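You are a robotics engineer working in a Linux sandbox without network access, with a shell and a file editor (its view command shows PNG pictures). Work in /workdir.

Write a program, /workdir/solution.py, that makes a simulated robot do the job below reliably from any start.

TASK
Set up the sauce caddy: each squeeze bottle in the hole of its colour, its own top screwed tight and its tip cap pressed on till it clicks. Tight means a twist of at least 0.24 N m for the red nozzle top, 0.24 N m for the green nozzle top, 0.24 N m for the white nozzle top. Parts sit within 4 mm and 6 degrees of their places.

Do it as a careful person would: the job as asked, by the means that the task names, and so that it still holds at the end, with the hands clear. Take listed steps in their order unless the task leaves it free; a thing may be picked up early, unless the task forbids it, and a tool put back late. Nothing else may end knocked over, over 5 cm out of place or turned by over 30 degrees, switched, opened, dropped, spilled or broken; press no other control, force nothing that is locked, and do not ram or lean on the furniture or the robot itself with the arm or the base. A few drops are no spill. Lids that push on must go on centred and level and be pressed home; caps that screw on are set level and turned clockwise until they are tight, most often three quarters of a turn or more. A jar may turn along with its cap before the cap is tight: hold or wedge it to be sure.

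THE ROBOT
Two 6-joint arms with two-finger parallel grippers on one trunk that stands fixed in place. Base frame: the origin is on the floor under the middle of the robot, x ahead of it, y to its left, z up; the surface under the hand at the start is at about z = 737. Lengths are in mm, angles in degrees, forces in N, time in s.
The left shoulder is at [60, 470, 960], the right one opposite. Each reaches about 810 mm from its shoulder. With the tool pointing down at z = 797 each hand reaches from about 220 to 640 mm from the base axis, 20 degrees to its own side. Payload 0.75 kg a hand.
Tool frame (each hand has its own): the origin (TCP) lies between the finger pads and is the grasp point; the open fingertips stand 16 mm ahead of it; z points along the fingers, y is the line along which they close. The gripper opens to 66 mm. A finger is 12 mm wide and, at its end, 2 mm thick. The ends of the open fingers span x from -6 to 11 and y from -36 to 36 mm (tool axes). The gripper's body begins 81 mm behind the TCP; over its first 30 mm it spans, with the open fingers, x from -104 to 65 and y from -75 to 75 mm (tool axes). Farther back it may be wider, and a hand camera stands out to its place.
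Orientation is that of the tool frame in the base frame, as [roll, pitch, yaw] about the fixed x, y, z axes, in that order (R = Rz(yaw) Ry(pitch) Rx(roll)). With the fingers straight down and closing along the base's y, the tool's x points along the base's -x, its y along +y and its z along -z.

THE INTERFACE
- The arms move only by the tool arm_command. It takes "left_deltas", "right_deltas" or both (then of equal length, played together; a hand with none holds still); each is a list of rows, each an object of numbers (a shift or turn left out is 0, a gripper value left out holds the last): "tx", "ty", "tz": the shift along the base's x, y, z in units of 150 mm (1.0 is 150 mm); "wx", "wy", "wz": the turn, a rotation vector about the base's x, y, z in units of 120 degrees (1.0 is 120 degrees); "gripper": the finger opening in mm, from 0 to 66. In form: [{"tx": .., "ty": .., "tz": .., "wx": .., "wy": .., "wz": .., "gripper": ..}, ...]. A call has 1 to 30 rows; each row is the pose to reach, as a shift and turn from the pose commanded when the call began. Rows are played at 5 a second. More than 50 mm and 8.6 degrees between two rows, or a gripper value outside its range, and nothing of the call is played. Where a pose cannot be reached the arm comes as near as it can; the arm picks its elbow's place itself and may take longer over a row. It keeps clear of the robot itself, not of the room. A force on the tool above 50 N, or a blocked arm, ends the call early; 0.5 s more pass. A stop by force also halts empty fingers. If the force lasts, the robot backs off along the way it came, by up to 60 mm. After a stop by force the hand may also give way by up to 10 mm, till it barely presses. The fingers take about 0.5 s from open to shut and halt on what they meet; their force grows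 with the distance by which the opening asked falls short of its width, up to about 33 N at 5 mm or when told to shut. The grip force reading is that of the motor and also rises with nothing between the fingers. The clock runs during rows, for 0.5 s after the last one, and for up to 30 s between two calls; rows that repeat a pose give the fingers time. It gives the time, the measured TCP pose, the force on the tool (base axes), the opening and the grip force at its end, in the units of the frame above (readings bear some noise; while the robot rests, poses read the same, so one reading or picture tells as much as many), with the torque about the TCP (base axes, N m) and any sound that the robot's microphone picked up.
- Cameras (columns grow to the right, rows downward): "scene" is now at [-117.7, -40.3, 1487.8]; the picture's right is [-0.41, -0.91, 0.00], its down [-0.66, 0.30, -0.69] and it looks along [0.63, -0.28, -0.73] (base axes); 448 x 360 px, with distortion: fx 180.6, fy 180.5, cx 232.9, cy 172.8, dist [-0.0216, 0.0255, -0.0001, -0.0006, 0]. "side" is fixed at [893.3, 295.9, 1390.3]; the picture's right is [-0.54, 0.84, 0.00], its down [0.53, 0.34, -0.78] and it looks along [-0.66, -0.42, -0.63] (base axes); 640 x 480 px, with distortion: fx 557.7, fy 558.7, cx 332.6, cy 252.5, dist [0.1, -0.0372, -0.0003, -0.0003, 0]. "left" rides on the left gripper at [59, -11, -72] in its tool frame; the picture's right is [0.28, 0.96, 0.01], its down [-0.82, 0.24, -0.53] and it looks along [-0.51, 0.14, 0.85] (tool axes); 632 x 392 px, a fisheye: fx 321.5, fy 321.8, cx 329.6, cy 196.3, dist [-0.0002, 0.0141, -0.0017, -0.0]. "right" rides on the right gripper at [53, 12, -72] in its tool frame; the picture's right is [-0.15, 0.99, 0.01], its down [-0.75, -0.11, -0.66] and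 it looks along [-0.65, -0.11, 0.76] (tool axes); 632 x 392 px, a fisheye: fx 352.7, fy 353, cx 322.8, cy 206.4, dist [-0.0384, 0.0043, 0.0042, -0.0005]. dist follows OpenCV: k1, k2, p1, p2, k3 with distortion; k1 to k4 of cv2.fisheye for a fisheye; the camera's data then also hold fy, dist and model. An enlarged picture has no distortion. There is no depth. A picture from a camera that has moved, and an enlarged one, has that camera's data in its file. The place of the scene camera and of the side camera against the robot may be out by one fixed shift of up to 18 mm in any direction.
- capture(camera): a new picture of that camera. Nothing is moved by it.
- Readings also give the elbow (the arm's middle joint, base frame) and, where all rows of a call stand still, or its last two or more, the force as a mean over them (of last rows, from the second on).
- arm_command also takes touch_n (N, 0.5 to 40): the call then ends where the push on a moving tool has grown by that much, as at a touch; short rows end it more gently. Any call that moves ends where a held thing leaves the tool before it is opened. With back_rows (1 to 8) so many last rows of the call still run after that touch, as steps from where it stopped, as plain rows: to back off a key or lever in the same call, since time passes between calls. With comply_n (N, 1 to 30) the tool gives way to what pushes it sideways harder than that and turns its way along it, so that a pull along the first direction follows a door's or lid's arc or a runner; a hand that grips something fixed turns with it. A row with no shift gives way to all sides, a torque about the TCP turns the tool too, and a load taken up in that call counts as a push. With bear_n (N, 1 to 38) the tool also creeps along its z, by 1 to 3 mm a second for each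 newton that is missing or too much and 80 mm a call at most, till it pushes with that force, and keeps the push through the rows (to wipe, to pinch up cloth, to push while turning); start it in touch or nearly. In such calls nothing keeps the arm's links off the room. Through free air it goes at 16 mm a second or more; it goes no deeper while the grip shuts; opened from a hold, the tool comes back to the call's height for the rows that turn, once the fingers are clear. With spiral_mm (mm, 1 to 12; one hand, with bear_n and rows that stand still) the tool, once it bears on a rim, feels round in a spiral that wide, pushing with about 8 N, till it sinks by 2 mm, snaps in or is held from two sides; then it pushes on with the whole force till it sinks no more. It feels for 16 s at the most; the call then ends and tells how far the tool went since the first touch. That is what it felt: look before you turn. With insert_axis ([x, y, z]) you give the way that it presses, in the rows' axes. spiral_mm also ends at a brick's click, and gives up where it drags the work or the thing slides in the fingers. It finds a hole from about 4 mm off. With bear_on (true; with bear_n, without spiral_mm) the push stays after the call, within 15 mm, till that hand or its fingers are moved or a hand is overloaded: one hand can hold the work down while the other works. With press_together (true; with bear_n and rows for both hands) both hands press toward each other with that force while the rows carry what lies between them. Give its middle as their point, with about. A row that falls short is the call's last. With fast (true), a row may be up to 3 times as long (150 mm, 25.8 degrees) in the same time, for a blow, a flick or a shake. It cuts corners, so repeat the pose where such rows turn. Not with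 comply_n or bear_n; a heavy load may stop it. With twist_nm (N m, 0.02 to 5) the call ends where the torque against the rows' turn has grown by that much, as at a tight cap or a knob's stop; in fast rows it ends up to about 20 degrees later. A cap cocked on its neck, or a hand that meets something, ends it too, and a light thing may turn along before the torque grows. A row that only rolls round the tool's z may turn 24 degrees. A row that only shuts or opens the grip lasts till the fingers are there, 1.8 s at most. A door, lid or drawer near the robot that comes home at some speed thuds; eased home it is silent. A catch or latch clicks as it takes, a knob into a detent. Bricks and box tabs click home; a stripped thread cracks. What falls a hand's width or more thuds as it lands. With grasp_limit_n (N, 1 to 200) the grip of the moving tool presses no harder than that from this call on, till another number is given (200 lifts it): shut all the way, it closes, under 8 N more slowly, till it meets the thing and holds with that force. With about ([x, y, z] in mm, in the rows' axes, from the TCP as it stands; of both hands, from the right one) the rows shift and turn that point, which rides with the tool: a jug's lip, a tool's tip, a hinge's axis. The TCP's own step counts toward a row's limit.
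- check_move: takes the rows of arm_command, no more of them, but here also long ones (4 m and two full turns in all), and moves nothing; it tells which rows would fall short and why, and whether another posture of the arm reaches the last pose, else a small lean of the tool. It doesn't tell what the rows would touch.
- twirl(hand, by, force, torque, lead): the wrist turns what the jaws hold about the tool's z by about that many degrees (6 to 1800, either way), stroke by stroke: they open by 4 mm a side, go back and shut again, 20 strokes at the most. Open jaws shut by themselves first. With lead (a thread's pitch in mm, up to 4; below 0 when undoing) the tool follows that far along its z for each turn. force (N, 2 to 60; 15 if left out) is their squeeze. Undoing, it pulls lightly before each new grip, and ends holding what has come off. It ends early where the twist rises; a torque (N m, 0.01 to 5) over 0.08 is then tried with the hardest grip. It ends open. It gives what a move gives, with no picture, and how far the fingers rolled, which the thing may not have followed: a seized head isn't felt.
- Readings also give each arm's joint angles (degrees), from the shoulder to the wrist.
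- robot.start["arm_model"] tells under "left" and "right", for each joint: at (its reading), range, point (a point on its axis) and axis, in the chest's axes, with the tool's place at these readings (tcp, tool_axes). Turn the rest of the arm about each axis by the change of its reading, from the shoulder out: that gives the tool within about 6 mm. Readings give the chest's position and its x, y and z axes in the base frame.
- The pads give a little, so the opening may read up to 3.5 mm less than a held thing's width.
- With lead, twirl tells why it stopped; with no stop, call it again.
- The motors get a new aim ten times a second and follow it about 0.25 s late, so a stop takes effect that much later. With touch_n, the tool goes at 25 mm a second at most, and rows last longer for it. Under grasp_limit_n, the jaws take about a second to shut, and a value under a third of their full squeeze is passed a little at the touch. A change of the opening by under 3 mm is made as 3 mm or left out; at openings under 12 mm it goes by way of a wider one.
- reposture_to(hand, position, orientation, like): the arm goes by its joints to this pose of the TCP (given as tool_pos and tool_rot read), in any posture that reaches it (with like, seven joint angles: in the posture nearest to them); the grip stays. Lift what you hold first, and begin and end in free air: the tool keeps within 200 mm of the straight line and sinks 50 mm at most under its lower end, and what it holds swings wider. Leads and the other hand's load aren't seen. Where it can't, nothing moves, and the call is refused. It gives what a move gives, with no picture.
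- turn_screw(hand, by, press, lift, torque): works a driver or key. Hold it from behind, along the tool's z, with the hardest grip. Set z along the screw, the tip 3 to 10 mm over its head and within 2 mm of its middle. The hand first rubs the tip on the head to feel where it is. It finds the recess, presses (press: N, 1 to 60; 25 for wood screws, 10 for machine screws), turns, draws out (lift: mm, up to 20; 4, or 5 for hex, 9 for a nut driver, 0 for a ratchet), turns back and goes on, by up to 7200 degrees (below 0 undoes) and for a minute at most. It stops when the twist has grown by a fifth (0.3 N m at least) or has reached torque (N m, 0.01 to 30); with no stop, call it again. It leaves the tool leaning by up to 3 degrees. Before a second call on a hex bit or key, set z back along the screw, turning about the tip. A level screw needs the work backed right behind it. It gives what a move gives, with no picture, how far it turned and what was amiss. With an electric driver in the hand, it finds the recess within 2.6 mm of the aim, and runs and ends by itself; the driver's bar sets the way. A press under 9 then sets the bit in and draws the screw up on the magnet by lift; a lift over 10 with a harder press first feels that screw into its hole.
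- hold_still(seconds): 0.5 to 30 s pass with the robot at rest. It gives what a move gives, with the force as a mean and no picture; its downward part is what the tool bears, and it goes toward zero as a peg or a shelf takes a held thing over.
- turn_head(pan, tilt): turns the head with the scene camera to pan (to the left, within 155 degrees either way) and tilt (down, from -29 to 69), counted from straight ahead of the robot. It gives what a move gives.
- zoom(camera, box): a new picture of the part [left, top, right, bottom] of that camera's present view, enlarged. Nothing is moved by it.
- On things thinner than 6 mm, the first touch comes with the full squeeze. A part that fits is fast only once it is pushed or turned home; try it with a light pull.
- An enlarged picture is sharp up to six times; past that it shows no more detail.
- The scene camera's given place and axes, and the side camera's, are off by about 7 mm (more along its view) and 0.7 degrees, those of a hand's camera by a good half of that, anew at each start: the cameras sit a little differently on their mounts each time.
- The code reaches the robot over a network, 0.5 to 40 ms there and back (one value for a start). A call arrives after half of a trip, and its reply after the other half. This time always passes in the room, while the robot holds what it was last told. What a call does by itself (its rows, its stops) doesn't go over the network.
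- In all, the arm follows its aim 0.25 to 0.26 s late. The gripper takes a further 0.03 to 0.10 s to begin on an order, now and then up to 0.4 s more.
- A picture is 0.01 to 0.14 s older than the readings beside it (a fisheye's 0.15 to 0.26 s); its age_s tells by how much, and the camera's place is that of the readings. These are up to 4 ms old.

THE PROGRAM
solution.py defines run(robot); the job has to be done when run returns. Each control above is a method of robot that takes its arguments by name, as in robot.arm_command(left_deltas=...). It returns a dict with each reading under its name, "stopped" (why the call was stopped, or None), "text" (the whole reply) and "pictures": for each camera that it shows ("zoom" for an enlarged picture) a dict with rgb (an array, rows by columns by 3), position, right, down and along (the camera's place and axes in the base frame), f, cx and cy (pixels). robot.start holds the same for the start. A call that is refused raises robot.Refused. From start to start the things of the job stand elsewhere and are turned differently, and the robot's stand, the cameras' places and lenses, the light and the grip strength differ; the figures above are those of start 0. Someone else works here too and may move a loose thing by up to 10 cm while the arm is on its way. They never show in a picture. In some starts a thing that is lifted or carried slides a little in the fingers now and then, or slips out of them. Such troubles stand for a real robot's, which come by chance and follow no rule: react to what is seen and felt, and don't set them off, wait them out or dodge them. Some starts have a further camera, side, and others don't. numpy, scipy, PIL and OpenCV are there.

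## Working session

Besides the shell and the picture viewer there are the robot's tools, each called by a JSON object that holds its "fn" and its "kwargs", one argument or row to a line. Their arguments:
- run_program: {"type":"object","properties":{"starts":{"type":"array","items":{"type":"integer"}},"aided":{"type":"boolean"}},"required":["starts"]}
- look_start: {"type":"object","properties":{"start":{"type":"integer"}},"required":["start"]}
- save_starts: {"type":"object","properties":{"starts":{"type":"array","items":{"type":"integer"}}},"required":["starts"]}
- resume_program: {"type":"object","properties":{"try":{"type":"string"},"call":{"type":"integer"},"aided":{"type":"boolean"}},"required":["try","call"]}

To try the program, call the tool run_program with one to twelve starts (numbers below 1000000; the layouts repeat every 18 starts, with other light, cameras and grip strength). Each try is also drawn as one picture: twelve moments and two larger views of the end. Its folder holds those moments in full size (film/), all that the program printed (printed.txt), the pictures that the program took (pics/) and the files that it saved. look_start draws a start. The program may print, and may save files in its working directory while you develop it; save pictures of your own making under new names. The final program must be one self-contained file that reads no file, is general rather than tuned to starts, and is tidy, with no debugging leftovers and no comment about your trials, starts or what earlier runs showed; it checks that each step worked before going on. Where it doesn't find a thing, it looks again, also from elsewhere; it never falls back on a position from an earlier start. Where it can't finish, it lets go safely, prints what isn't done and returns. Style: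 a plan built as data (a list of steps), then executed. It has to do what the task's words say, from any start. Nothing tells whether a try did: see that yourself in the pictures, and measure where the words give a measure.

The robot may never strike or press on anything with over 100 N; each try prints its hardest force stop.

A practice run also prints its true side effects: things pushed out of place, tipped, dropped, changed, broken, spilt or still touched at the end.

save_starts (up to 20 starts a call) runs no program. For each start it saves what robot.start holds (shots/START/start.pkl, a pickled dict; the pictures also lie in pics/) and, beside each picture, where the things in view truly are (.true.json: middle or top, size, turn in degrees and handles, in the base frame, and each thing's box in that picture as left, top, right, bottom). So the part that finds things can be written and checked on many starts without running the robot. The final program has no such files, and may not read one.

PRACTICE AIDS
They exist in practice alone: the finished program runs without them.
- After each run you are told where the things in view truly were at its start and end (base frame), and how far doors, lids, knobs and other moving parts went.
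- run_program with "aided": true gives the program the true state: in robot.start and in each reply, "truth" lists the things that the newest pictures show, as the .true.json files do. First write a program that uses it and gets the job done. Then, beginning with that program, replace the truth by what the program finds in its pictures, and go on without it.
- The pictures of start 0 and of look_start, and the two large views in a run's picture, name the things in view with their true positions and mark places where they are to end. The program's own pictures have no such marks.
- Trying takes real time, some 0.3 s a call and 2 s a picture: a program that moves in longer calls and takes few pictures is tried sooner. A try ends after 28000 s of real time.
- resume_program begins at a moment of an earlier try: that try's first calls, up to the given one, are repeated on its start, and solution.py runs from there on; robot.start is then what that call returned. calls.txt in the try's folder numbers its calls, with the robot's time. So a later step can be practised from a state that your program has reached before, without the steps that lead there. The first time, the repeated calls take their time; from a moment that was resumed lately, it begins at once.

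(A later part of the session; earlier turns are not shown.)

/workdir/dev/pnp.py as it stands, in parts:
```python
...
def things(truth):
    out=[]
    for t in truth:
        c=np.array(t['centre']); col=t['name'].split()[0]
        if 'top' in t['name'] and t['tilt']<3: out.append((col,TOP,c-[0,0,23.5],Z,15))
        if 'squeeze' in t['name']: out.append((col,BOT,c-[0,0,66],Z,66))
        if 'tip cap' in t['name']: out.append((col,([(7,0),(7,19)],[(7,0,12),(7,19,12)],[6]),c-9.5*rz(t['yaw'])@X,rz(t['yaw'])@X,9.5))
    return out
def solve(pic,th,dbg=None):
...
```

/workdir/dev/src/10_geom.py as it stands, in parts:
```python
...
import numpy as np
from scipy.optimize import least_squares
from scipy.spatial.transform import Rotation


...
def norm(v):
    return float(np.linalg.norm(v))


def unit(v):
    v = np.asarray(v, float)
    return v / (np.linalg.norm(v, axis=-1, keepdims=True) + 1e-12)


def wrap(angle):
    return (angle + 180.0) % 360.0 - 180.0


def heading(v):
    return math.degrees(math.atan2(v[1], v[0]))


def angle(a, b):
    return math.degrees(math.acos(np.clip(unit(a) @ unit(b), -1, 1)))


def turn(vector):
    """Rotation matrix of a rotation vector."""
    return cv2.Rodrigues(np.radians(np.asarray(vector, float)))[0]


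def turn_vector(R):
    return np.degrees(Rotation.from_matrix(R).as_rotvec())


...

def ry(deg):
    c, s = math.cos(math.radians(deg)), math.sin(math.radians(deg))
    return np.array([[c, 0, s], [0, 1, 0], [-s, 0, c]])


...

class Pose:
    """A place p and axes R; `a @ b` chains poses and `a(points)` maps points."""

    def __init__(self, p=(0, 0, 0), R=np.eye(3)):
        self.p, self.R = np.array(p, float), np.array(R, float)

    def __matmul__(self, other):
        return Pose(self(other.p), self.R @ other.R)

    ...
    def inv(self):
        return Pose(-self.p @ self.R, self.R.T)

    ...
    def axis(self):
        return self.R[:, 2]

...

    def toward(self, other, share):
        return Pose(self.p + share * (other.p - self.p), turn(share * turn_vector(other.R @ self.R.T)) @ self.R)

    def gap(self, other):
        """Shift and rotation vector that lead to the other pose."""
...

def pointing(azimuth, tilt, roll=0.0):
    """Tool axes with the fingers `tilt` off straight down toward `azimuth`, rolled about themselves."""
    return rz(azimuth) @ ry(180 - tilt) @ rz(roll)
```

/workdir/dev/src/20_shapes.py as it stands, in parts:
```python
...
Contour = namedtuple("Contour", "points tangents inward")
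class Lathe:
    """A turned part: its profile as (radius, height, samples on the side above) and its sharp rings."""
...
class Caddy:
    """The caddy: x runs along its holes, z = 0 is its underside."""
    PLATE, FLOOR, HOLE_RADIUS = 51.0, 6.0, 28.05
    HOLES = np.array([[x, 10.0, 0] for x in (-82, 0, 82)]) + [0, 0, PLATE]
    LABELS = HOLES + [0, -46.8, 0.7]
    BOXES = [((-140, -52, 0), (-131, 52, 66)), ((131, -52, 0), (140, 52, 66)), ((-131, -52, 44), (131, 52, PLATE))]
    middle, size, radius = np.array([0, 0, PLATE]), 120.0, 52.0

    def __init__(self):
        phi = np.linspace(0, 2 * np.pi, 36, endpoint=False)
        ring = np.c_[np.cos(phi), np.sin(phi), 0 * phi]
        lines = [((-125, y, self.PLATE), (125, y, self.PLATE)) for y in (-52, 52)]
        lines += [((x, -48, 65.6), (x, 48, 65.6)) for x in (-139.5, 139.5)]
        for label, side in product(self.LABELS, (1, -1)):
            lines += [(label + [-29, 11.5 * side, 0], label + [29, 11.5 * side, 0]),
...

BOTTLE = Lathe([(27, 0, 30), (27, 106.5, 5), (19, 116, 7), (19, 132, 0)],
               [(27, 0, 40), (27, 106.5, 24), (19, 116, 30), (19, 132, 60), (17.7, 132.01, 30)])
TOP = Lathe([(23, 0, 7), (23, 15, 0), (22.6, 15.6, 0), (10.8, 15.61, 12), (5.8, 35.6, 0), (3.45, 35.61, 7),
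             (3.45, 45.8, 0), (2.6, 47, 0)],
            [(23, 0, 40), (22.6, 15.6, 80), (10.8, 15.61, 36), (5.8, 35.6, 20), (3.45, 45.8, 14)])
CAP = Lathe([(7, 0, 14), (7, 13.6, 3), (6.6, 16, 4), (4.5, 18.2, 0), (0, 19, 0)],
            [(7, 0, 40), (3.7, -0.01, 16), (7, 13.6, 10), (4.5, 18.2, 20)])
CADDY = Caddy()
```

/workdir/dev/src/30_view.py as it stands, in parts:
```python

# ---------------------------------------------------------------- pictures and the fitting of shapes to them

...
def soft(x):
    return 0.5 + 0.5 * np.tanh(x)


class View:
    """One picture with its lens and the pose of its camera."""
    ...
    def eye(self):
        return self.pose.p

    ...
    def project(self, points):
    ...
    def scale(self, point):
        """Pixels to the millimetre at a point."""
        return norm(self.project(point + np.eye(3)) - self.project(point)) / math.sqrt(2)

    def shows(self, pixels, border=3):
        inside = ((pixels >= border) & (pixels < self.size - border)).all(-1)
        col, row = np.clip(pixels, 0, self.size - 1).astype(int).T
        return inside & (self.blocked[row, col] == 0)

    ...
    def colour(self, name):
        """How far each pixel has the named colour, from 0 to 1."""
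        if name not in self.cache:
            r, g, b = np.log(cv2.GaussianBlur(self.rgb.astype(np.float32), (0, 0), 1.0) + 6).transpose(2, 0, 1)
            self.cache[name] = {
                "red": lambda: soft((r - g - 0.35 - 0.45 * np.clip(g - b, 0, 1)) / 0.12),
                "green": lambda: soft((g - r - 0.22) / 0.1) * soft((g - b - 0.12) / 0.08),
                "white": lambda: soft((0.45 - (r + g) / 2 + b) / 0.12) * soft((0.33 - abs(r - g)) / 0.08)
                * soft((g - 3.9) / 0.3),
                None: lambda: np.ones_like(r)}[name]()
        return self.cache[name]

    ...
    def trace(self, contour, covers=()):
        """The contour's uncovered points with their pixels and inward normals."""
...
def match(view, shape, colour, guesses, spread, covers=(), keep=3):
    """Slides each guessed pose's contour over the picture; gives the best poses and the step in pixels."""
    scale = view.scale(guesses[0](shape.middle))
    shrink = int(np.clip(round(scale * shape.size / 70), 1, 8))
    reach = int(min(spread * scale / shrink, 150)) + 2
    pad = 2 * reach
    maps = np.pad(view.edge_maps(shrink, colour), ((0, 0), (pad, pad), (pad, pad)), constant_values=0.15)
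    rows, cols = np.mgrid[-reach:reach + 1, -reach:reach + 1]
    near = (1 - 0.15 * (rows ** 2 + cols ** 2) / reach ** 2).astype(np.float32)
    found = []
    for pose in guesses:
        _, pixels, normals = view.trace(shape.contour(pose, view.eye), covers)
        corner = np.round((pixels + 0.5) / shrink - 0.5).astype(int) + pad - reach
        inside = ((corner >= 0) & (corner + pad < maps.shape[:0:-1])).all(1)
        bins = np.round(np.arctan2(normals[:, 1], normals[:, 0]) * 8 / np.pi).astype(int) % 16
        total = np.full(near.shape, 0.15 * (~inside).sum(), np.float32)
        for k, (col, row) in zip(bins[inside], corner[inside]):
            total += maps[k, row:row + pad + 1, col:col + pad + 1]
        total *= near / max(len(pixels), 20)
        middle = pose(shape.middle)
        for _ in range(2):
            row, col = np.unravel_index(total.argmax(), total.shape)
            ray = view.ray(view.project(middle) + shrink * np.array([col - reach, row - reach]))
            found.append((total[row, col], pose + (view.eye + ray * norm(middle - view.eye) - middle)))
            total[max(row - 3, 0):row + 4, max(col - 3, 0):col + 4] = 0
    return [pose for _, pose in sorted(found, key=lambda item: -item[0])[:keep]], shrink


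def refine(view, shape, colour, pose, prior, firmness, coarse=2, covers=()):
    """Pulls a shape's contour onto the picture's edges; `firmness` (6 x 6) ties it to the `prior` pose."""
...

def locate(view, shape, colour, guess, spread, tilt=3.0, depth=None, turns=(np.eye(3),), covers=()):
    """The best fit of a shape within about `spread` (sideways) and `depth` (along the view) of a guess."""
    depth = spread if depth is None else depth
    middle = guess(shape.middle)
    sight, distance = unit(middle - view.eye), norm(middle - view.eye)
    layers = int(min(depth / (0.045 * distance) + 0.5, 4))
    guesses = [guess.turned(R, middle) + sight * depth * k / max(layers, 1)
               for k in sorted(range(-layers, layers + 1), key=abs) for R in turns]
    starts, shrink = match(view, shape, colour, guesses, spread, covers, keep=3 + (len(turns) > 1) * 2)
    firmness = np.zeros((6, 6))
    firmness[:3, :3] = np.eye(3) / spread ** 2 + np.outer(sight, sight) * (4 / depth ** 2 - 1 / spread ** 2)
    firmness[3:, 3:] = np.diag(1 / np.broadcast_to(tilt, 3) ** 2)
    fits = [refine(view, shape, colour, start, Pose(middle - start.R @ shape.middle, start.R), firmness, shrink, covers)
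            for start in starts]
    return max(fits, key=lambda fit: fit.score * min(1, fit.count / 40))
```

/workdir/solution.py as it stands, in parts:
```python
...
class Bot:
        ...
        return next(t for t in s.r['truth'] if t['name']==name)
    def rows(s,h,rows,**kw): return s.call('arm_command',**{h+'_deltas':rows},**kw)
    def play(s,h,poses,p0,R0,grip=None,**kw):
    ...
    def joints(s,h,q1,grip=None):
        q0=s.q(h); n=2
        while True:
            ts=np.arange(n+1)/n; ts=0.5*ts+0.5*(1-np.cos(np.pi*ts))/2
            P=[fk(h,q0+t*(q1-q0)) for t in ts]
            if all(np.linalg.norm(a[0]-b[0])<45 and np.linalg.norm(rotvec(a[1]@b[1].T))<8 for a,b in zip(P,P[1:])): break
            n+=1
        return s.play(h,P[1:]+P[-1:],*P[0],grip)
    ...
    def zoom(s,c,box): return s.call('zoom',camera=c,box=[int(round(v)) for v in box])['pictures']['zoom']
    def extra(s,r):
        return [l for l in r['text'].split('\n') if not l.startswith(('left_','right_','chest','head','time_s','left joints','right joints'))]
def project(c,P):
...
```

View /workdir/dev/m.png

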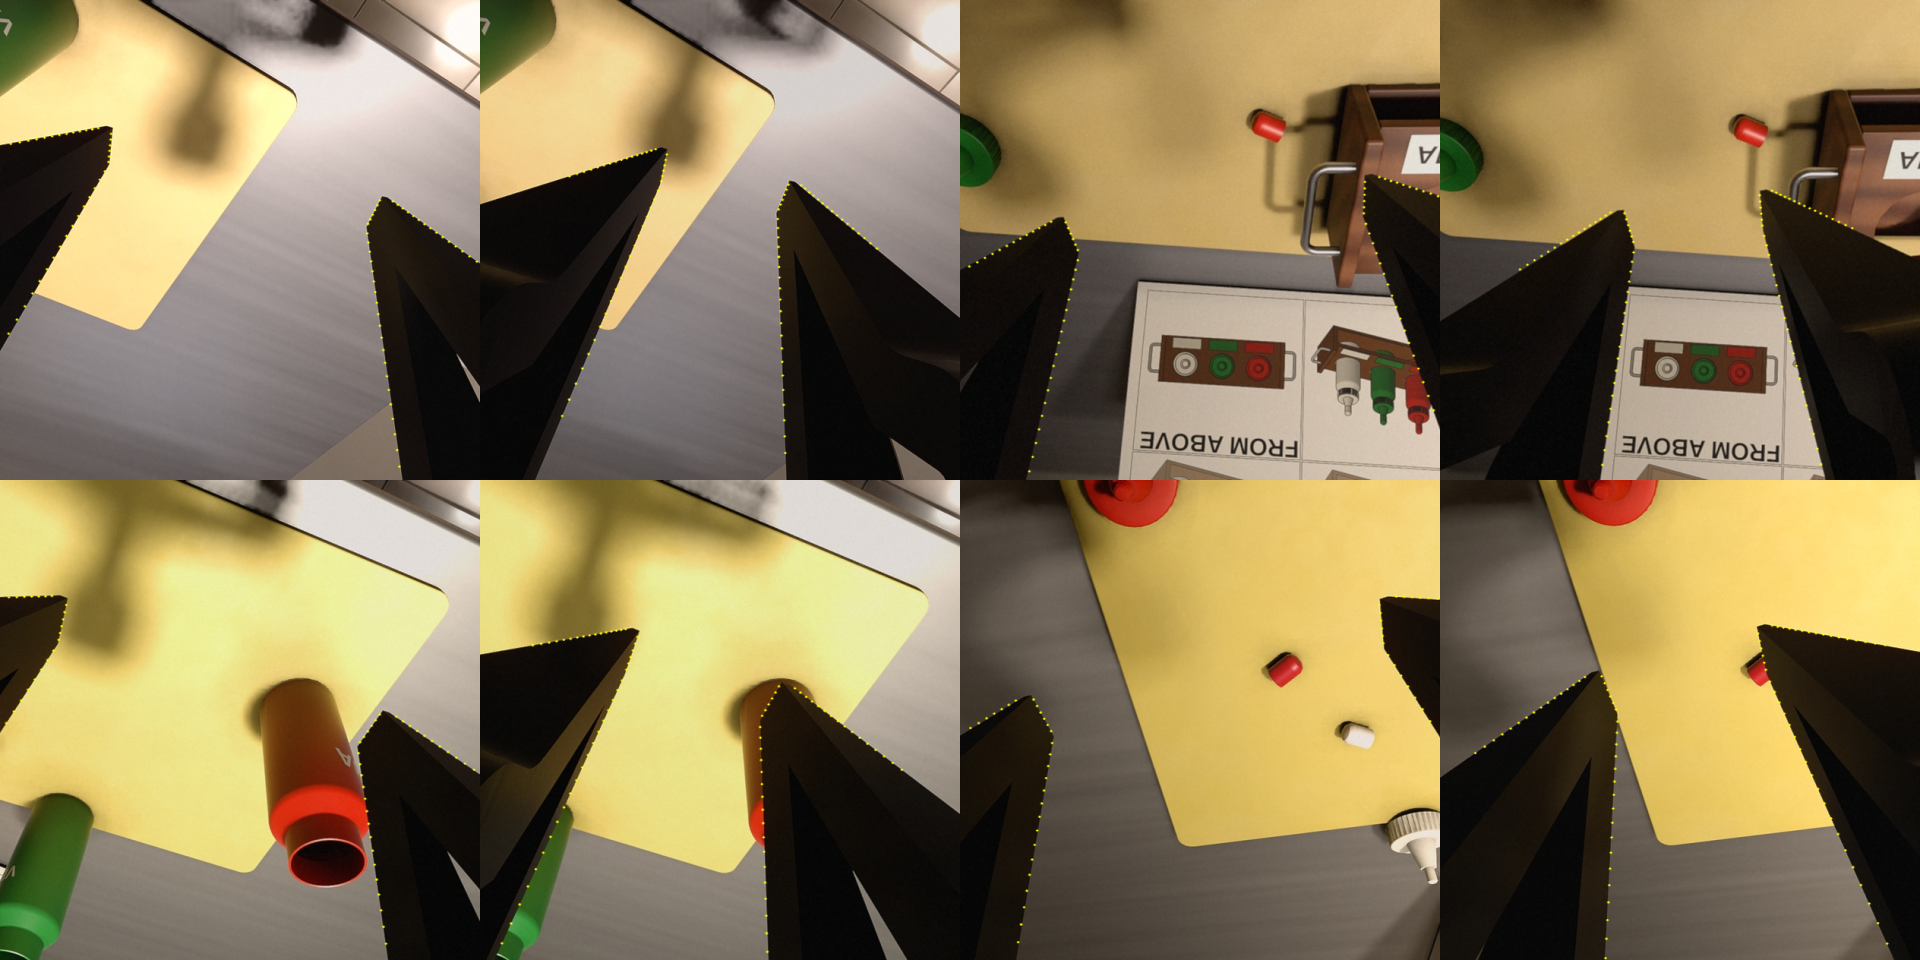

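```bash
cd /workdir && python3 - <<'EOF'
p='dev/src/10_geom.py'; s=open(p).read()
a=s.index('def ry(deg)'); b=s.index('class Pose')
s=s[:a]+'''def axis_turn(first, second, deg):
    """Rotation matrices, one or many, that turn one axis toward another."""
    c, s = np.cos(np.radians(deg)), np.sin(np.radians(deg))
    R = np.zeros(np.shape(deg) + (3, 3)) + np.eye(3)
    R[..., first, first], R[..., first, second], R[..., second, first], R[..., second, second] = c, -s, s, c
    return R


def ry(deg):
    return axis_turn(2, 0, deg)


def rz(deg):
    return axis_turn(0, 1, deg)


'''+s[b:]
s=s.replace('''    def toward(self, other, share):
        return Pose(self.p + share * (other.p - self.p), turn(share * turn_vector(other.R @ self.R.T)) @ self.R)

''','''    def nudged(self, step):
        return Pose(self.p + step[:3], turn(step[3:]) @ self.R)

''')
s=s.replace('''    return np.degrees(Rotation.from_matrix(R).as_rotvec())
''','''    skew = np.array([R[2, 1] - R[1, 2], R[0, 2] - R[2, 0], R[1, 0] - R[0, 1]]) / 2
    return unit(skew) * math.degrees(math.atan2(norm(skew), (np.trace(R) - 1) / 2))
''')
s=s.replace("from scipy.optimize import least_squares\nfrom scipy.spatial.transform import Rotation\n","")
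s=s.replace('''def pointing(''','''def from_angles(roll, pitch, yaw):
    return rz(yaw) @ ry(pitch) @ axis_turn(1, 2, roll)


def pointing(''')
open(p,'w').write(s)

p='dev/src/20_shapes.py'; s=open(p).read()
s=s.replace('''BOTTLE = Lathe(''','''class Fingers:
    """The edges of both fingers that their own camera sees against the background."""
    EDGES = [((8.5, -0.07, 15.3), (-1.3, -0.12, 15.3), 6, (0, 1, -1)),
             ((-1.3, -0.12, 15.3), (-19.35, 4.94, -35), 20, (1, 1, 0)),
             ((8.5, 2.04, 15.3), (14.03, 14.08, -12), 16, (-1, -1, 0))]
    middle, size = np.zeros(3), 50.0

    def __init__(self, opening):
        parts = []
        for (a, b, n, inward), side in product(self.EDGES, ([1, 1, 1], [1, -1, 1])):
            a, b = (a + Y * opening / 2) * side, (b + Y * opening / 2) * side
            parts.append((np.linspace(a, b, n + 2)[1:-1], [unit(b - a)] * n, [np.multiply(inward, side)] * n))
        self.points, self.tangents, self.inward = (np.vstack(column) for column in zip(*parts))

    def contour(self, pose, eye):
        return Contour(pose(self.points), self.tangents @ pose.R.T, self.inward @ pose.R.T)


BOTTLE = Lathe(''')
open(p,'w').write(s)

p='dev/src/30_view.py'; s=open(p).read()
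s=s.replace('''                None: lambda''','''                "dark": lambda: soft((4.3 - np.maximum(r, g)) / 0.3),
                None: lambda''')
open(p,'w').write(s)
EOF
cat > dev/src/40_arm.py <<'EOF'


# ---------------------------------------------------------------- the arms

class Arm:
    """Kinematics and readings of one arm. A posture is six joint angles."""
    LOW, HIGH = np.array([-175, -104, 2, -175, -105, -175.0]), np.array([175, 70, 178, 175, 126, 175.0])
    UPPER, FORE, HAND = np.array([60, 0, 300.0]), 300.0, 199.7

    def __init__(self, side, start):
        self.side, self.sign = side, 1 if side == "left" else -1
        self.shoulder = np.array([60.0, 470.0 * self.sign, 960.0])
        self.band = np.array([0.2, 1.0, 0.9, 0.3, 0.5, 0.3])  # how far an aim must lead for a joint to move
        self.lead = np.zeros(6)
        self.read(start)
        self.lens = View(start["pictures"][side])
        self.mount = self.reading.inv @ self.lens.pose

    def read(self, reply):
        s = self.side
        self.reading = Pose(reply[s + "_tool_pos"], from_angles(*reply[s + "_tool_rot"]))
        self.opening = reply[s + "_grip_width"]
        self.q = np.delete(reply[s + "_joint angles"], 2) * [-self.sign, 1, 1, -self.sign, 1, -self.sign]
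        tool = self.tool(self.q)
        slope = np.array([tool.gap(self.tool(self.q + 0.01 * e)) for e in np.eye(6)]).T / 0.01
        self.q = self.q + np.linalg.solve(slope.T @ slope + np.eye(6), slope.T @ tool.gap(self.reading))

    def links(self, q):
        """Places and axes of the upper arm, the forearm and the tool, for one or many postures."""
        q = np.asarray(q, float).T
        upper = rz(q[0]) @ ry(q[1])
        fore = upper @ ry(q[2])
        tool = fore @ rz(q[3]) @ ry(q[4]) @ rz(q[5])
        elbow = self.shoulder + upper @ self.UPPER
        tcp = elbow + self.FORE * fore[..., 2] + self.HAND * tool[..., 2]
        return (self.shoulder + 0 * elbow, upper), (elbow, fore), (tcp, tool)

    def tool(self, q):
        return Pose(*self.links(q)[2])

    def postures(self, pose, margin=2.0):
        """The postures with the elbow up that bring the tool to a pose."""
        wrist = pose.p - self.HAND * pose.axis - self.shoulder
        far, upper, kink = norm(wrist), norm(self.UPPER), angle(self.UPPER, Z)
        if not 120 < far < upper + self.FORE - 1.5 * margin:
            return []
        bend = math.degrees(math.acos((far ** 2 - upper ** 2 - self.FORE ** 2) / (2 * upper * self.FORE)))
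        rise = math.degrees(math.acos((far ** 2 + upper ** 2 - self.FORE ** 2) / (2 * upper * far)))
        arm = [heading(wrist), angle(wrist, Z) - rise - kink, bend + kink]
        M = (rz(arm[0]) @ ry(arm[1] + arm[2])).T @ pose.R
        roll, pitch, spin = heading(M[:, 2]), angle(M[:, 2], Z), heading([-M[2, 0], M[2, 1]])
        both = np.r_[arm, roll, pitch, spin], np.r_[arm, wrap(roll + 180), -pitch, wrap(spin + 180)]
        return [q for q in both if (q > self.LOW + margin).all() and (q < self.HIGH - margin).all()]

    def nearest(self, pose, q, margin=0.5):
        return min(self.postures(pose, margin), key=lambda other: np.abs(other - q).sum(), default=None)

    def aims(self, path):
        """What to tell the motors so that the joints follow a path in spite of their friction."""
        aims, last, lead = [], self.q, self.lead
        for q in path:
            ahead = np.where(np.abs(q - last) > 0.03, self.band * np.sign(q - last), lead)
            if not aims and np.abs(ahead - lead).max() > 0.15:
                aims.append(last + ahead)
            aims.append(q + ahead)
            last, lead = q, ahead
        return aims

    def note_move(self, before, aim, learn):
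        """Tracks how far each aim now leads its joint; a reversal shows how wide the friction band is."""
        moved, lead = self.q - before, aim - self.q
        if learn:
            turned = (np.abs(moved) > 0.1) & (np.abs(moved) < 5) & (self.lead * np.sign(moved) < -0.8 * self.band)
            self.band = np.where(turned, 0.4 * self.band + 0.6 * np.clip(np.abs(lead - self.lead) / 2, 0.05, 1.6),
                                 self.band)
        self.lead = np.where(np.abs(moved) > 0.1, self.band * np.sign(moved), np.clip(lead, -self.band, self.band))
EOF
cat > dev/src/50_belief.py <<'EOF'


# ---------------------------------------------------------------- what is known, and how surely

class Belief:
    """A Kalman filter over named six-number values: poses, and the errors of an arm's joints."""

    def __init__(self):
        self.values, self.slots, self.cov, self.used = {}, {}, np.zeros((0, 0)), set()

    def __getitem__(self, key):
        self.used.add(key)
        return self.values[key]

    def put(self, key, value, spread):
        """Starts a value afresh."""
        if key not in self.slots:
            self.slots[key] = slice(len(self.cov), len(self.cov) + 6)
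            self.cov = np.pad(self.cov, (0, 6))
        self.values[key] = value
        self.cov[self.slots[key]] = self.cov[:, self.slots[key]] = 0
        self.loosen(key, spread)

    def loosen(self, key, spread):
        self.cov[self.slots[key], self.slots[key]] += np.diag(np.square(spread)) if np.ndim(spread) == 1 else spread

    def fade(self, key, kept, spread):
        """Lets a passing error die away while a new one takes its place."""
        self.values[key] = self.values[key] * kept
        self.cov[self.slots[key]] *= kept[:, None]
        self.cov[:, self.slots[key]] *= kept
        self.loosen(key, spread * np.sqrt(1 - kept ** 2))

    def nudge(self, key, step):
        value = self.values[key]
        self.values[key] = value.nudged(step) if isinstance(value, Pose) else value + step

    def slope(self, function):
        """A pose that depends on the values, and how it changes with each of them."""
        self.used = set()
        pose, slope = function(), np.zeros((6, len(self.cov)))
        for key, i in product(list(self.used), range(6)):
            value = self.values[key]
            self.nudge(key, 0.01 * np.eye(6)[i])
            slope[:, self.slots[key].start + i] = pose.gap(function()) / 0.01
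            self.values[key] = value
        return pose, slope

    def doubt(self, function):
        slope = self.slope(function)[1]
        return slope @ self.cov @ slope.T

    def rebase(self, key, function):
        """Replaces a pose by one that follows from the present values."""
        self.values[key], slope = self.slope(function)
        change = np.eye(len(self.cov))
        change[self.slots[key]] = slope
        self.cov = change @ self.cov @ change.T

    def observe(self, function, seen, info, gate):
        """Takes in a measured pose unless it is more of a surprise than `gate`; gives that surprise."""
        weights, axes = np.linalg.eigh((info + info.T) / 2)
        root = (axes * np.sqrt(np.maximum(weights, 0))).T
        before, step = dict(self.values), np.zeros(len(self.cov))
        for _ in range(2):
            pose, slope = self.slope(function)
            slope = root @ slope
            miss = root @ pose.gap(seen) + slope @ step
            inverse = np.linalg.inv(slope @ self.cov @ slope.T + np.eye(6))
            surprise, gain = math.sqrt(miss @ inverse @ miss), self.cov @ slope.T @ inverse
            self.values, step = dict(before), gain @ miss
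            if surprise > gate:
                return surprise
            for key, slot in self.slots.items():
                self.nudge(key, step[slot])
        self.cov -= gain @ slope @ self.cov
        self.cov = (self.cov + self.cov.T) / 2
        return surprise


class Thing:
    """A part of the job. Its pose is kept relative to its parent: the room (None), an arm or another thing."""

    def __init__(self, name, shape, colour=None):
        self.name, self.shape, self.colour = name, shape, colour
        self.parent, self.known = None, False
EOF
cat > dev/src/60_rig.py <<'EOF'


# ---------------------------------------------------------------- moving and looking

class Trouble(Exception):
    """A step did not work out."""


def centred(shape, pose):
    return Pose(pose(shape.middle), pose.R)


def stretched(across, along, axis):
    """Covariance with one spread across an axis and another along it."""
    return across ** 2 * np.eye(3) + (along ** 2 - across ** 2) * np.outer(axis, axis)


def stacked(shift, tilt):
    return np.block([[shift, np.zeros((3, 3))], [np.zeros((3, 3)), tilt]])


class Rig:
    """The robot with its estimate of itself and of the things."""
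    JOINT_ERROR, JOINT_PLAY = np.array([1.3, 0.6, 0.6, 3.2, 1.6, 2.6]), np.array([0.04, 0.05, 0.08, 0.15, 0.15, 0.15])
    FINGER = np.array([(x, y, z) for z, xs, ys in [(16, (-2, 9), (-0.3, 2.4)), (-12, (-12, 15), (2, 15)),
                                                   (-35, (-20, 21), (4, 26)), (-62, (-28, 24), (6, 32))]
                       for x in xs for y in ys], float)

    def __init__(self, robot):
        self.robot, self.belief, self.things = robot, Belief(), []
        self.left, self.right = self.arms = Arm("left", robot.start), Arm("right", robot.start)
        self.head = View(robot.start["pictures"]["scene"])
        self.belief.put("scene", Pose(), [8, 8, 12, 0.6, 0.6, 0.6])
        for arm in self.arms:
            self.belief.put((arm, "error"), np.zeros(6), self.JOINT_ERROR)
            self.belief.put((arm, "play"), np.zeros(6), self.JOINT_PLAY)
            self.belief.put((arm, "mount"), Pose(), [2.5, 2.5, 7, 0.25, 0.25, 0.25])

    # where things truly are

    def error(self, arm):
        return self.belief[arm, "error"] + self.belief[arm, "play"]

    def posture(self, arm):
        return arm.q + self.error(arm)

    def pose(self, item):
        """The estimated true pose of an arm's tool or of a thing."""
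        if item is None:
            return Pose()
        if isinstance(item, Arm):
            return item.tool(self.posture(item))
        return self.pose(item.parent) @ self.belief[item]

    def camera(self, arm):
        """The estimated true pose of an arm's camera, or of the scene camera for None."""
        if arm is None:
            return self.head.pose @ self.belief["scene"]
        return self.pose(arm) @ arm.mount @ self.belief[arm, "mount"]

    def place(self, thing, pose, across, along, tilt):
        """Starts the estimate of a loose thing afresh."""
        thing.parent, thing.known = None, True
        self.belief.put(thing, pose, stacked(stretched(across, along, Z), tilt ** 2 * np.eye(3)))

    def hand_over(self, thing, parent, shift=0.5, tilt=1.0):
        """From now on the thing moves with another parent."""
        self.belief.rebase(thing, lambda: self.pose(parent).inv @ self.pose(thing))
        thing.parent = parent
        self.unsettle(thing, shift, tilt)

    def unsettle(self, thing, shift, tilt):
        """The thing may have shifted and turned about its middle."""
        lever = np.eye(6)
        lever[:3, 3:] = np.cross(self.belief[thing].R @ thing.shape.middle, np.eye(3)).T * math.pi / 180
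        self.belief.loosen(thing, lever @ np.diag(np.square([shift] * 3 + [tilt] * 3)) @ lever.T)

    # moving

    def call(self, control, **arguments):
        reply = getattr(self.robot, control)(**arguments)
        for arm in self.arms:
            before = arm.q
            arm.read(reply)
            self.belief.fade((arm, "play"), np.exp(-np.abs(arm.q - before) / 3), self.JOINT_PLAY)
        return reply

    def command(self, arm, steps, opening=None, **options):
        """Plays rows, each a shift and turn from the present aim."""
        rows = [dict(zip(("tx", "ty", "tz", "wx", "wy", "wz"), map(float, step / np.repeat([150, 120], 3))))
                for step in steps]
        if opening is not None:
            rows[0]["gripper"] = float(opening)
        return self.call("arm_command", **{arm.side + "_deltas": rows}, **options)

    def grip(self, arm, opening, **options):
        return self.command(arm, np.zeros((2, 6)), opening, **options)

    def follow(self, arm, path, free=True, **options):
        """Takes the arm through true postures; gives the last reply."""
        start, poses = arm.tool(arm.q + arm.lead), []
        aims = [arm.q + arm.lead] + arm.aims([q - self.error(arm) for q in path])
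        for a, b in zip(aims, aims[1:]):
            gap = arm.tool(a).gap(arm.tool(b))
            count = int(max(norm(gap[:3]) / 42, norm(gap[3:]) / 7.5)) + 1
            poses += [arm.tool(q) for q in np.linspace(a, b, count + 1)[1:]]
        poses.append(poses[-1])
        first, marks = arm.q, list(range(0, len(poses), 30))
        for mark in marks:
            before = arm.q
            reply = self.command(arm, [start.gap(pose) for pose in poses[mark:mark + 30]], **options)
            start = poses[mark:mark + 30][-1]
            if reply["stopped"]:
                break
        arm.note_move(before if np.abs(arm.q - before).max() > 1 else first, aims[-1], free and not reply["stopped"])
        return reply

    def line(self, arm, start, pose, step=8.0):
        """Postures along the straight way from a posture to a pose, or None if the arm can't go there."""
        here, path = arm.tool(start), [start]
        gap = here.gap(pose)
        count = int(max(norm(gap[:3]) / step, norm(gap[3:]) * 4 / step)) + 1
        for share in np.arange(1, count + 1) / count:
            q = arm.nearest(here.nudged(share * gap), path[-1])
            if q is None or np.abs(q - path[-1]).max() > 12 + step:
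                return None
            path.append(q)
        return path[1:]

    def glide(self, arm, pose, step=8.0, **options):
        path = self.line(arm, self.posture(arm), pose, step)
        if path is None:
            raise Trouble(f"the {arm.side} arm can't reach that far")
        return self.follow(arm, path, **options)

    def settle(self, arm, pose, within=0.6, tries=6, **options):
        """Glides to a pose and corrects what the soft joints leave over."""
        for _ in range(tries):
            gap = self.pose(arm).gap(pose)
            if norm(gap[:3]) < within and norm(gap[3:]) < within:
                return True
            self.glide(arm, pose, **options)
        return False

    # looking

    def picture(self, arm, point=None, radius=None):
        """A picture from an arm's camera or the scene camera, enlarged about a point if one is given."""
        name, lens = (arm.side, arm.lens) if arm else ("scene", self.head)
        pose = self.camera(arm)
        if point is not None:
            at = lens.pose(pose.inv(point))
            half = np.clip(radius * lens.scale(at), lens.size[0] / 12, None) * np.array([1, 1 if arm else 0.8])
            middle = np.clip(lens.project(at), np.minimum(half, lens.size / 2), np.maximum(lens.size - half, lens.size / 2))
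        if point is None or half[0] > 0.3 * lens.size[0]:
            view = View(self.robot.capture(camera=name)["pictures"][name], pose)
        else:
            box = [int(round(v)) for v in np.r_[middle - half, middle + half]]
            view = View(self.robot.zoom(camera=name, box=box)["pictures"]["zoom"], pose)
        view.arm = arm
        return view

    def mask_fingers(self, view):
        if view.arm:
            for side, near in product(([1, 1, 1], [1, -1, 1]), (0, 4, 8)):
                corners = self.pose(view.arm)((self.FINGER[near:near + 8] + Y * view.arm.opening / 2) * side)
                points = np.linspace(corners[:, None], corners[None], 5).reshape(-1, 3)
                pixels = np.clip(view.project(points), -4000, 4000).astype(np.int32)
                cv2.fillConvexPoly(view.blocked, cv2.convexHull(pixels), 1)
            view.blocked = cv2.dilate(view.blocked, np.ones((7, 7), np.uint8))

    def doubt(self, arm, shape, where):
        """Covariance, in the room's axes, of a shape's middle and turn as a camera will find them."""
        axes = stacked(*[self.camera(arm).R] * 2)
        return axes @ self.belief.doubt(lambda: self.camera(arm).inv @ centred(shape, where())) @ axes.T

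    def measure(self, view, shape, colour, where, covers=(), least=0.42, gate=5.0, turns=None):
        """Fits a shape near where it should be and takes the result in; gives the fit, or None."""
        view.pose = self.camera(view.arm)
        fit = locate(view, shape, colour, where(), self.doubt(view.arm, shape, where), covers, turns)
        if fit.score < least or fit.count < 30:
            return None
        seen = view.pose.inv @ centred(shape, fit.pose)
        blur = norm(seen.p) / view.focal[0]
        floor = stacked(stretched(0.08 + 0.15 * blur, (0.002 + 0.25 * blur / shape.size) * norm(seen.p), unit(seen.p)),
                        (0.15 + 15 * blur / shape.size) ** 2 * np.eye(3))
        axes = stacked(*[view.pose.R] * 2)
        info = axes.T @ fit.info @ axes
        surprise = self.belief.observe(lambda: self.camera(view.arm).inv @ centred(shape, where()), seen,
                                       np.linalg.solve(np.eye(6) + info @ floor, info), gate)
        return fit if surprise <= gate else None

    def check(self, view, thing, **options):
        """Measures a thing in a picture that is already taken."""
        view.pose = self.camera(view.arm)
        covers = [(other.shape, self.pose(other)) for other in self.things if other.known and other is not thing
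                  and norm(self.pose(other).p - self.pose(thing).p) < 350]
        return self.measure(view, thing.shape, thing.colour, lambda: self.pose(thing), covers, **options)

    def sight(self, arm, thing, **options):
        """Takes an enlarged picture of a thing and measures it there."""
        spread = math.sqrt(np.linalg.eigvalsh(self.doubt(arm, thing.shape, lambda: self.pose(thing))[:3, :3])[-1])
        view = self.picture(arm, self.pose(thing)(thing.shape.middle), 0.55 * thing.shape.size + 2.5 * spread + 3)
        self.mask_fingers(view)
        return self.check(view, thing, **options)

    def sight_fingers(self, arm):
        """Finds how the camera truly sits on its hand."""
        view = self.picture(arm, self.pose(arm)(5 * Z), arm.opening / 2 + 16)
        return self.measure(view, Fingers(arm.opening), "dark", lambda: self.pose(arm), least=0.6)
EOF
python3 - <<'EOF'
p='/workdir/dev/src/30_view.py'; s=open(p).read()
a=s.index('def locate(')
s=s[:a]+'''def locate(view, shape, colour, guess, doubt, covers=(), turns=None):
    """The best fit of a shape near a guess whose middle and turn have the covariance `doubt`."""
    middle = guess(shape.middle)
    sight, distance = unit(middle - view.eye), norm(middle - view.eye)
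    flat = np.eye(3) - np.outer(sight, sight)
    spread = 3 * math.sqrt(np.linalg.eigvalsh(flat @ doubt[:3, :3] @ flat)[-1]) + 1.5
    depth = 2.5 * math.sqrt(sight @ doubt[:3, :3] @ sight)
    layers = int(min(depth / (0.045 * distance) + 0.5, 4))
    if turns is None:
        rolls = int(min(0.6 * math.sqrt(sight @ doubt[3:, 3:] @ sight), 4))
        turns = [turn(4 * k * sight) for k in sorted(range(-rolls, rolls + 1), key=abs)]
    guesses = [guess.turned(R, middle) + sight * depth * k / max(layers, 1)
               for k in sorted(range(-layers, layers + 1), key=abs) for R in turns]
    starts, shrink = match(view, shape, colour, guesses, spread, covers, keep=3 if len(guesses) < 8 else 5)
    firmness = np.linalg.inv(4 * doubt + 0.25 * np.eye(6))
    fits = [refine(view, shape, colour, start, Pose(middle - start.R @ shape.middle, start.R), firmness, shrink, covers)
            for start in starts]
    return max(fits, key=lambda fit: fit.score * min(1, fit.count / 40))
'''
open(p,'w').write(s)
p='/workdir/dev/src/20_shapes.py'; s=open(p).read()
s=s.replace("np.array([0, 0, PLATE]), 120.0, 52.0","np.array([0, 0, PLATE]), 200.0, 52.0")
open(p,'w').write(s)
p='/workdir/dev/src/30_view.py'; s=open(p).read()
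s=s.replace("round(scale * shape.size / 70)","round(scale * min(shape.size, 120) / 70)")
open(p,'w').write(s)
EOF
cat > dev/src/dbg.py <<'EOF'


# ---- dev only
import pickle, time
np.set_printoptions(precision=2, suppress=True, linewidth=200)
class Logged:
    def __init__(s, robot):
        s.robot, s.start, s.Refused = robot, robot.start, robot.Refused; s.state = {}; s.truth = {}; s.n = 0; s.rec('start', {}, robot.start)
    def rec(s, name, kw, r):
        s.state.update({k: v for k, v in r.items() if k.startswith(('left', 'right', 'time'))})
        s.truth.update({t['name']: t for t in r.get('truth') or []}); s.last_truth = {t['name']: t for t in r.get('truth') or []}
        d = {k: v for k, v in r.items() if k != 'pictures'}
        d['pictures'] = {c: {k: (cv2.imencode('.png', v[..., ::-1])[1] if k == 'rgb' else v) for k, v in p.items()} for c, p in r.get('pictures', {}).items()}
        d['state'] = dict(s.state)
        with open('log.pkl', 'ab') as f: pickle.dump((name, kw, d), f)
    def __getattr__(s, name):
        def f(**kw):
            s.n += 1; r = getattr(s.robot, name)(**kw); s.rec(name, kw, r)
            ex = [l for l in r['text'].split('\n') if l and not l.startswith(('left_', 'right_', 'chest', 'head', 'time_s', 'left joints', 'right joints'))] if name not in ('zoom', 'capture') else []
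            if r.get('stopped') or ex: LOG('  #%d' % s.n, name, r.get('stopped'), ex)
            return r
        return f
def LOG(*a):
    with open('log.txt', 'a') as f: print(*a, file=f)
_locate, _observe, _measure = locate, Belief.observe, Rig.measure
DBG = {}
def locate(*a):
    DBG['args'] = a; DBG['fit'] = _locate(*a); return DBG['fit']
def observe(s, *a):
    DBG['surprise'] = _observe(s, *a); return DBG['surprise']
Belief.observe = observe
def measure(s, view, shape, colour, where, *a, **k):
    DBG['surprise'] = -1; t0 = time.process_time(); r = _measure(s, view, shape, colour, where, *a, **k); f = DBG['fit']; guess = DBG['args'][3]
    DBG['k'] = DBG.get('k', 0) + 1; nm = next((t.name for t in s.things if t.shape is shape and t.colour == colour), type(shape).__name__)
    im = np.ascontiguousarray(view.rgb[..., ::-1]); im[cv2.morphologyEx(view.blocked, cv2.MORPH_GRADIENT, np.ones((2, 2))) > 0] = 255, 0, 255
    for pose, col, rad in ((guess, (255, 100, 0), 6), (f.pose, (0, 255, 255) if r else (0, 0, 255), 10)):
        px = view.trace(shape.contour(pose, view.eye), DBG['args'][5])[1]
        for u in px[view.shows(px)]: cv2.circle(im, (int(u[0] * 8), int(u[1] * 8)), rad, col, -1, cv2.LINE_AA, 3)
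    txt = 'v%03d #%d %s %s %s %.2f n%d s%.1f' % (DBG['k'], s.robot.n, view.arm.side if view.arm else 'scene', nm, 'ok' if r else 'FAIL', f.score, f.count, DBG['surprise'])
    cv2.putText(im, txt, (4, 20), 0, .6, (0, 0, 0), 4); cv2.putText(im, txt, (4, 20), 0, .6, (255, 255, 0), 1); cv2.imwrite('v%03d.jpg' % DBG['k'], im)
    with open('fits.pkl', 'ab') as fh:
        pickle.dump(dict(k=DBG['k'], n=s.robot.n, name=nm, colour=colour, cam=(view.pose.p, view.pose.R), guess=(guess.p, guess.R), fit=(f.pose.p, f.pose.R), doubt=DBG['args'][4], score=f.score, ok=bool(r),
                         blocked=cv2.imencode('.png', view.blocked)[1], covers=[(next((n for n, v in globals().items() if v is sh), None), p.p, p.R) for sh, p in DBG['args'][5]], turns=DBG['args'][6],
                         shape=next((n for n, v in globals().items() if v is shape), None)), fh)
    LOG('   ', txt, 'moved', centred(shape, guess).gap(centred(shape, f.pose)).round(1), 'd%.0f' % norm(f.pose(shape.middle) - view.eye), '%.1fs' % (time.process_time() - t0))
    return r
Rig.measure = measure
EOF
cat > dev/build.sh <<'EOF'
#!/bin/bash
# build.sh [exp.py | dbg | final]
cd /workdir
case "$1" in
  final) cat dev/src/[1-9][0-9]_*.py > solution.py ;;
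  dbg) cat dev/src/[1-9][0-9]_*.py dev/src/dbg.py dev/src/dbgrun.py > solution.py ;;
  *) cat dev/src/[1-8][0-9]_*.py dev/src/dbg.py "$@" > solution.py ;;
esac
python3 -m py_compile solution.py && wc -l solution.py
EOF
chmod +x dev/build.sh
cat > dev/xlib.py <<'EOF'

NAMES={'bottle':('%s squeeze bottle',BOTTLE),'top':('%s nozzle top',TOP),'cap':('%s tip cap',CAP)}
def from_truth(t,shape):
    c=np.array(t['centre'],float)
    R=rz(t['yaw'])@ry(90) if shape is CAP else rz(t['yaw'])
    return Pose(c-R@[0,0,t['size'][2]/2],R)
def setup(robot):
    rig=Rig(Logged(robot)); T={}
    for c in('red','green','white'):
        for k,(n,sh) in NAMES.items(): T[c,k]=Thing(n%c,sh,c)
    T['caddy']=Thing('wooden sauce caddy',CADDY); rig.things=list(T.values())
    for t in rig.things:
        if t.name in rig.robot.truth: rig.place(t,from_truth(rig.robot.truth[t.name],t.shape),3,1.5,.6)
    return rig,T
def jmove(rig,arm,pose,q=None,**kw):
    q0=rig.posture(arm); q=arm.nearest(pose,q0) if q is None else q
    n=int(max(np.abs(q-q0).max()/5,norm(arm.tool(q).p-arm.tool(q0).p)/30))+2; t=np.arange(1,n+1)/n; t=.5*t+.25*(1-np.cos(np.pi*t))
    return rig.follow(arm,[q0+s*(q-q0) for s in t],**kw)
def show(rig,arm,tag=''):
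    st=rig.robot.state; h=arm.side; P=rig.pose(arm)
    LOG(tag,'#%d'%rig.robot.n,h,'p',P.p.round(1),'z',P.axis.round(3),'F',st[h+'_force'],'T',st[h+'_torque'],'g',st[h+'_grip_width'],st[h+'_grip_force'])
def cal(rig,arm): LOG('cal',arm.side,rig.belief[arm,'error'],np.sqrt(np.diag(rig.belief.cov))[rig.belief.slots[arm,'error']],'mount',Pose().gap(rig.belief[arm,'mount']),'band',arm.band)
EOF
cat > dev/e4.py <<'EOF'
def run(robot):
    rig,T=setup(robot); rng=np.random.default_rng(1); rec=[]
    for arm in rig.arms: jmove(rig,arm,Pose([300,430*arm.sign,1130],pointing(-10*arm.sign,0)))
    for arm in rig.arms:
        for p,az,tilt in[([330,300,960],0,0),([400,60,980],-45,0),([420,100,1000],-45,70)]:
            P=Pose(np.multiply(p,[1,arm.sign,1]),pointing(az*arm.sign,tilt)); jmove(rig,arm,P); LOG(arm.side,p,'arrive',rig.pose(arm).gap(P))
            if az==0: rig.grip(arm,30); rig.sight_fingers(arm); rig.grip(arm,66)
            for k in range(9):
                Q=P+rng.normal(size=3)*[1,1,1]*(1 if k%3==0 else 3 if k%3==1 else 10); es=[]
                for i in range(5):
                    q0=arm.q; l0=arm.lead; b0=arm.band; want=arm.nearest(Q,rig.posture(arm))-rig.error(arm); rig.glide(arm,Q); g=rig.pose(arm).gap(Q); es.append('%.1f/%.1f'%(norm(g[:3]),norm(g[3:])))
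                    rec.append((arm.side,q0,l0,b0,want,arm.q))
                    if norm(g[:3])<.4 and norm(g[3:])<.4: break
                LOG('  ',*es,'band',arm.band)
            if az and not tilt: rig.sight(arm,T['caddy']); cal(rig,arm)
        jmove(rig,arm,Pose([300,430*arm.sign,1130],pointing(-10*arm.sign,0)))
    pickle.dump(rec,open('rec.pkl','wb'))
EOF
dev/build.sh dev/xlib.py dev/e4.py
```

```text
887 solution.py
```

{"fn": "run_program", "kwargs": {
  "starts": [0,1],
  "aided": true
}}

```text
start 0: the program ran to its end; ended at 340 s after 275 calls; force stops 0; side effects: none; picture: runs/006_start0/film.png
truly, at the start (base frame, mm): wooden sauce caddy middle [468.0, -115.0, 780.0], turned -99.0 degrees; red squeeze bottle middle [530.0, 109.0, 813.0], turned -104.0 degrees; green squeeze bottle middle [370.0, 162.0, 813.0], turned -96.0 degrees; white squeeze bottle middle [612.0, 82.0, 813.0], turned 138.0 degrees; red nozzle top middle [350.0, -72.0, 770.0], turned -143.0 degrees; red tip cap middle [408.0, -294.0, 754.0], turned 54.0 degrees; green nozzle top middle [391.0, -493.0, 770.0], turned -129.0 degrees; green tip cap middle [321.0, -468.0, 754.0], turned 103.0 degrees; white nozzle top middle [266.0, -218.0, 770.0], turned 95.0 degrees; white tip cap middle [297.0, -342.0, 754.0], turned 141.0 degrees; yellow drying board middle [415.0, -99.0, 742.0], turned -104.0 degrees; sauce caddy leaflet middle [680.0, -240.0, 869.0], turned -104.0 degrees
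truly, at the end (base frame, mm): wooden sauce caddy middle [468.0, -115.0, 780.0], turned -99.0 degrees; red squeeze bottle middle [530.0, 109.0, 813.0], turned -104.0 degrees; green squeeze bottle middle [370.0, 162.0, 813.0], turned -96.0 degrees; white squeeze bottle middle [612.0, 82.0, 813.0], turned 138.0 degrees; red nozzle top middle [350.0, -72.0, 770.0], turned -143.0 degrees; red tip cap middle [408.0, -294.0, 754.0], turned 54.0 degrees; green nozzle top middle [391.0, -493.0, 770.0], turned -129.0 degrees; green tip cap middle [321.0, -468.0, 754.0], turned 103.0 degrees; white nozzle top middle [266.0, -218.0, 770.0], turned 95.0 degrees; white tip cap middle [297.0, -342.0, 754.0], turned 141.0 degrees

start 1: the program ran to its end; ended at 347 s after 278 calls; force stops 0; side effects: none; picture: runs/006_start1/film.png
truly, at the start (base frame, mm): wooden sauce caddy middle [532.0, 32.0, 780.0], turned -107.0 degrees; red squeeze bottle middle [445.0, 402.0, 813.0], turned -144.0 degrees; green squeeze bottle middle [620.0, 261.0, 813.0], turned -2.0 degrees; white squeeze bottle middle [370.0, 118.0, 813.0], turned 8.0 degrees; red nozzle top middle [316.0, -344.0, 771.0], turned -127.0 degrees; red tip cap middle [444.0, -285.0, 754.0], turned 18.0 degrees; green nozzle top middle [378.0, -3.0, 771.0], turned -90.0 degrees; green tip cap middle [343.0, -176.0, 754.0], turned 177.0 degrees; white nozzle top middle [620.0, -207.0, 767.0], turned -130.0 degrees; white tip cap middle [505.0, -247.0, 754.0], turned -17.0 degrees; yellow drying board middle [467.0, 31.0, 742.0], turned -93.0 degrees
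truly, at the end (base frame, mm): wooden sauce caddy middle [532.0, 32.0, 780.0], turned -107.0 degrees; red squeeze bottle middle [445.0, 402.0, 813.0], turned -144.0 degrees; green squeeze bottle middle [620.0, 261.0, 813.0], turned -2.0 degrees; white squeeze bottle middle [370.0, 118.0, 813.0], turned 8.0 degrees; red nozzle top middle [316.0, -344.0, 771.0], turned -127.0 degrees; red tip cap middle [444.0, -285.0, 754.0], turned 18.0 degrees; green nozzle top middle [378.0, -3.0, 771.0], turned -90.0 degrees; green tip cap middle [343.0, -176.0, 754.0], turned 177.0 degrees; white nozzle top middle [620.0, -207.0, 767.0], turned -130.0 degrees; white tip cap middle [505.0, -247.0, 754.0], turned -17.0 degrees
```

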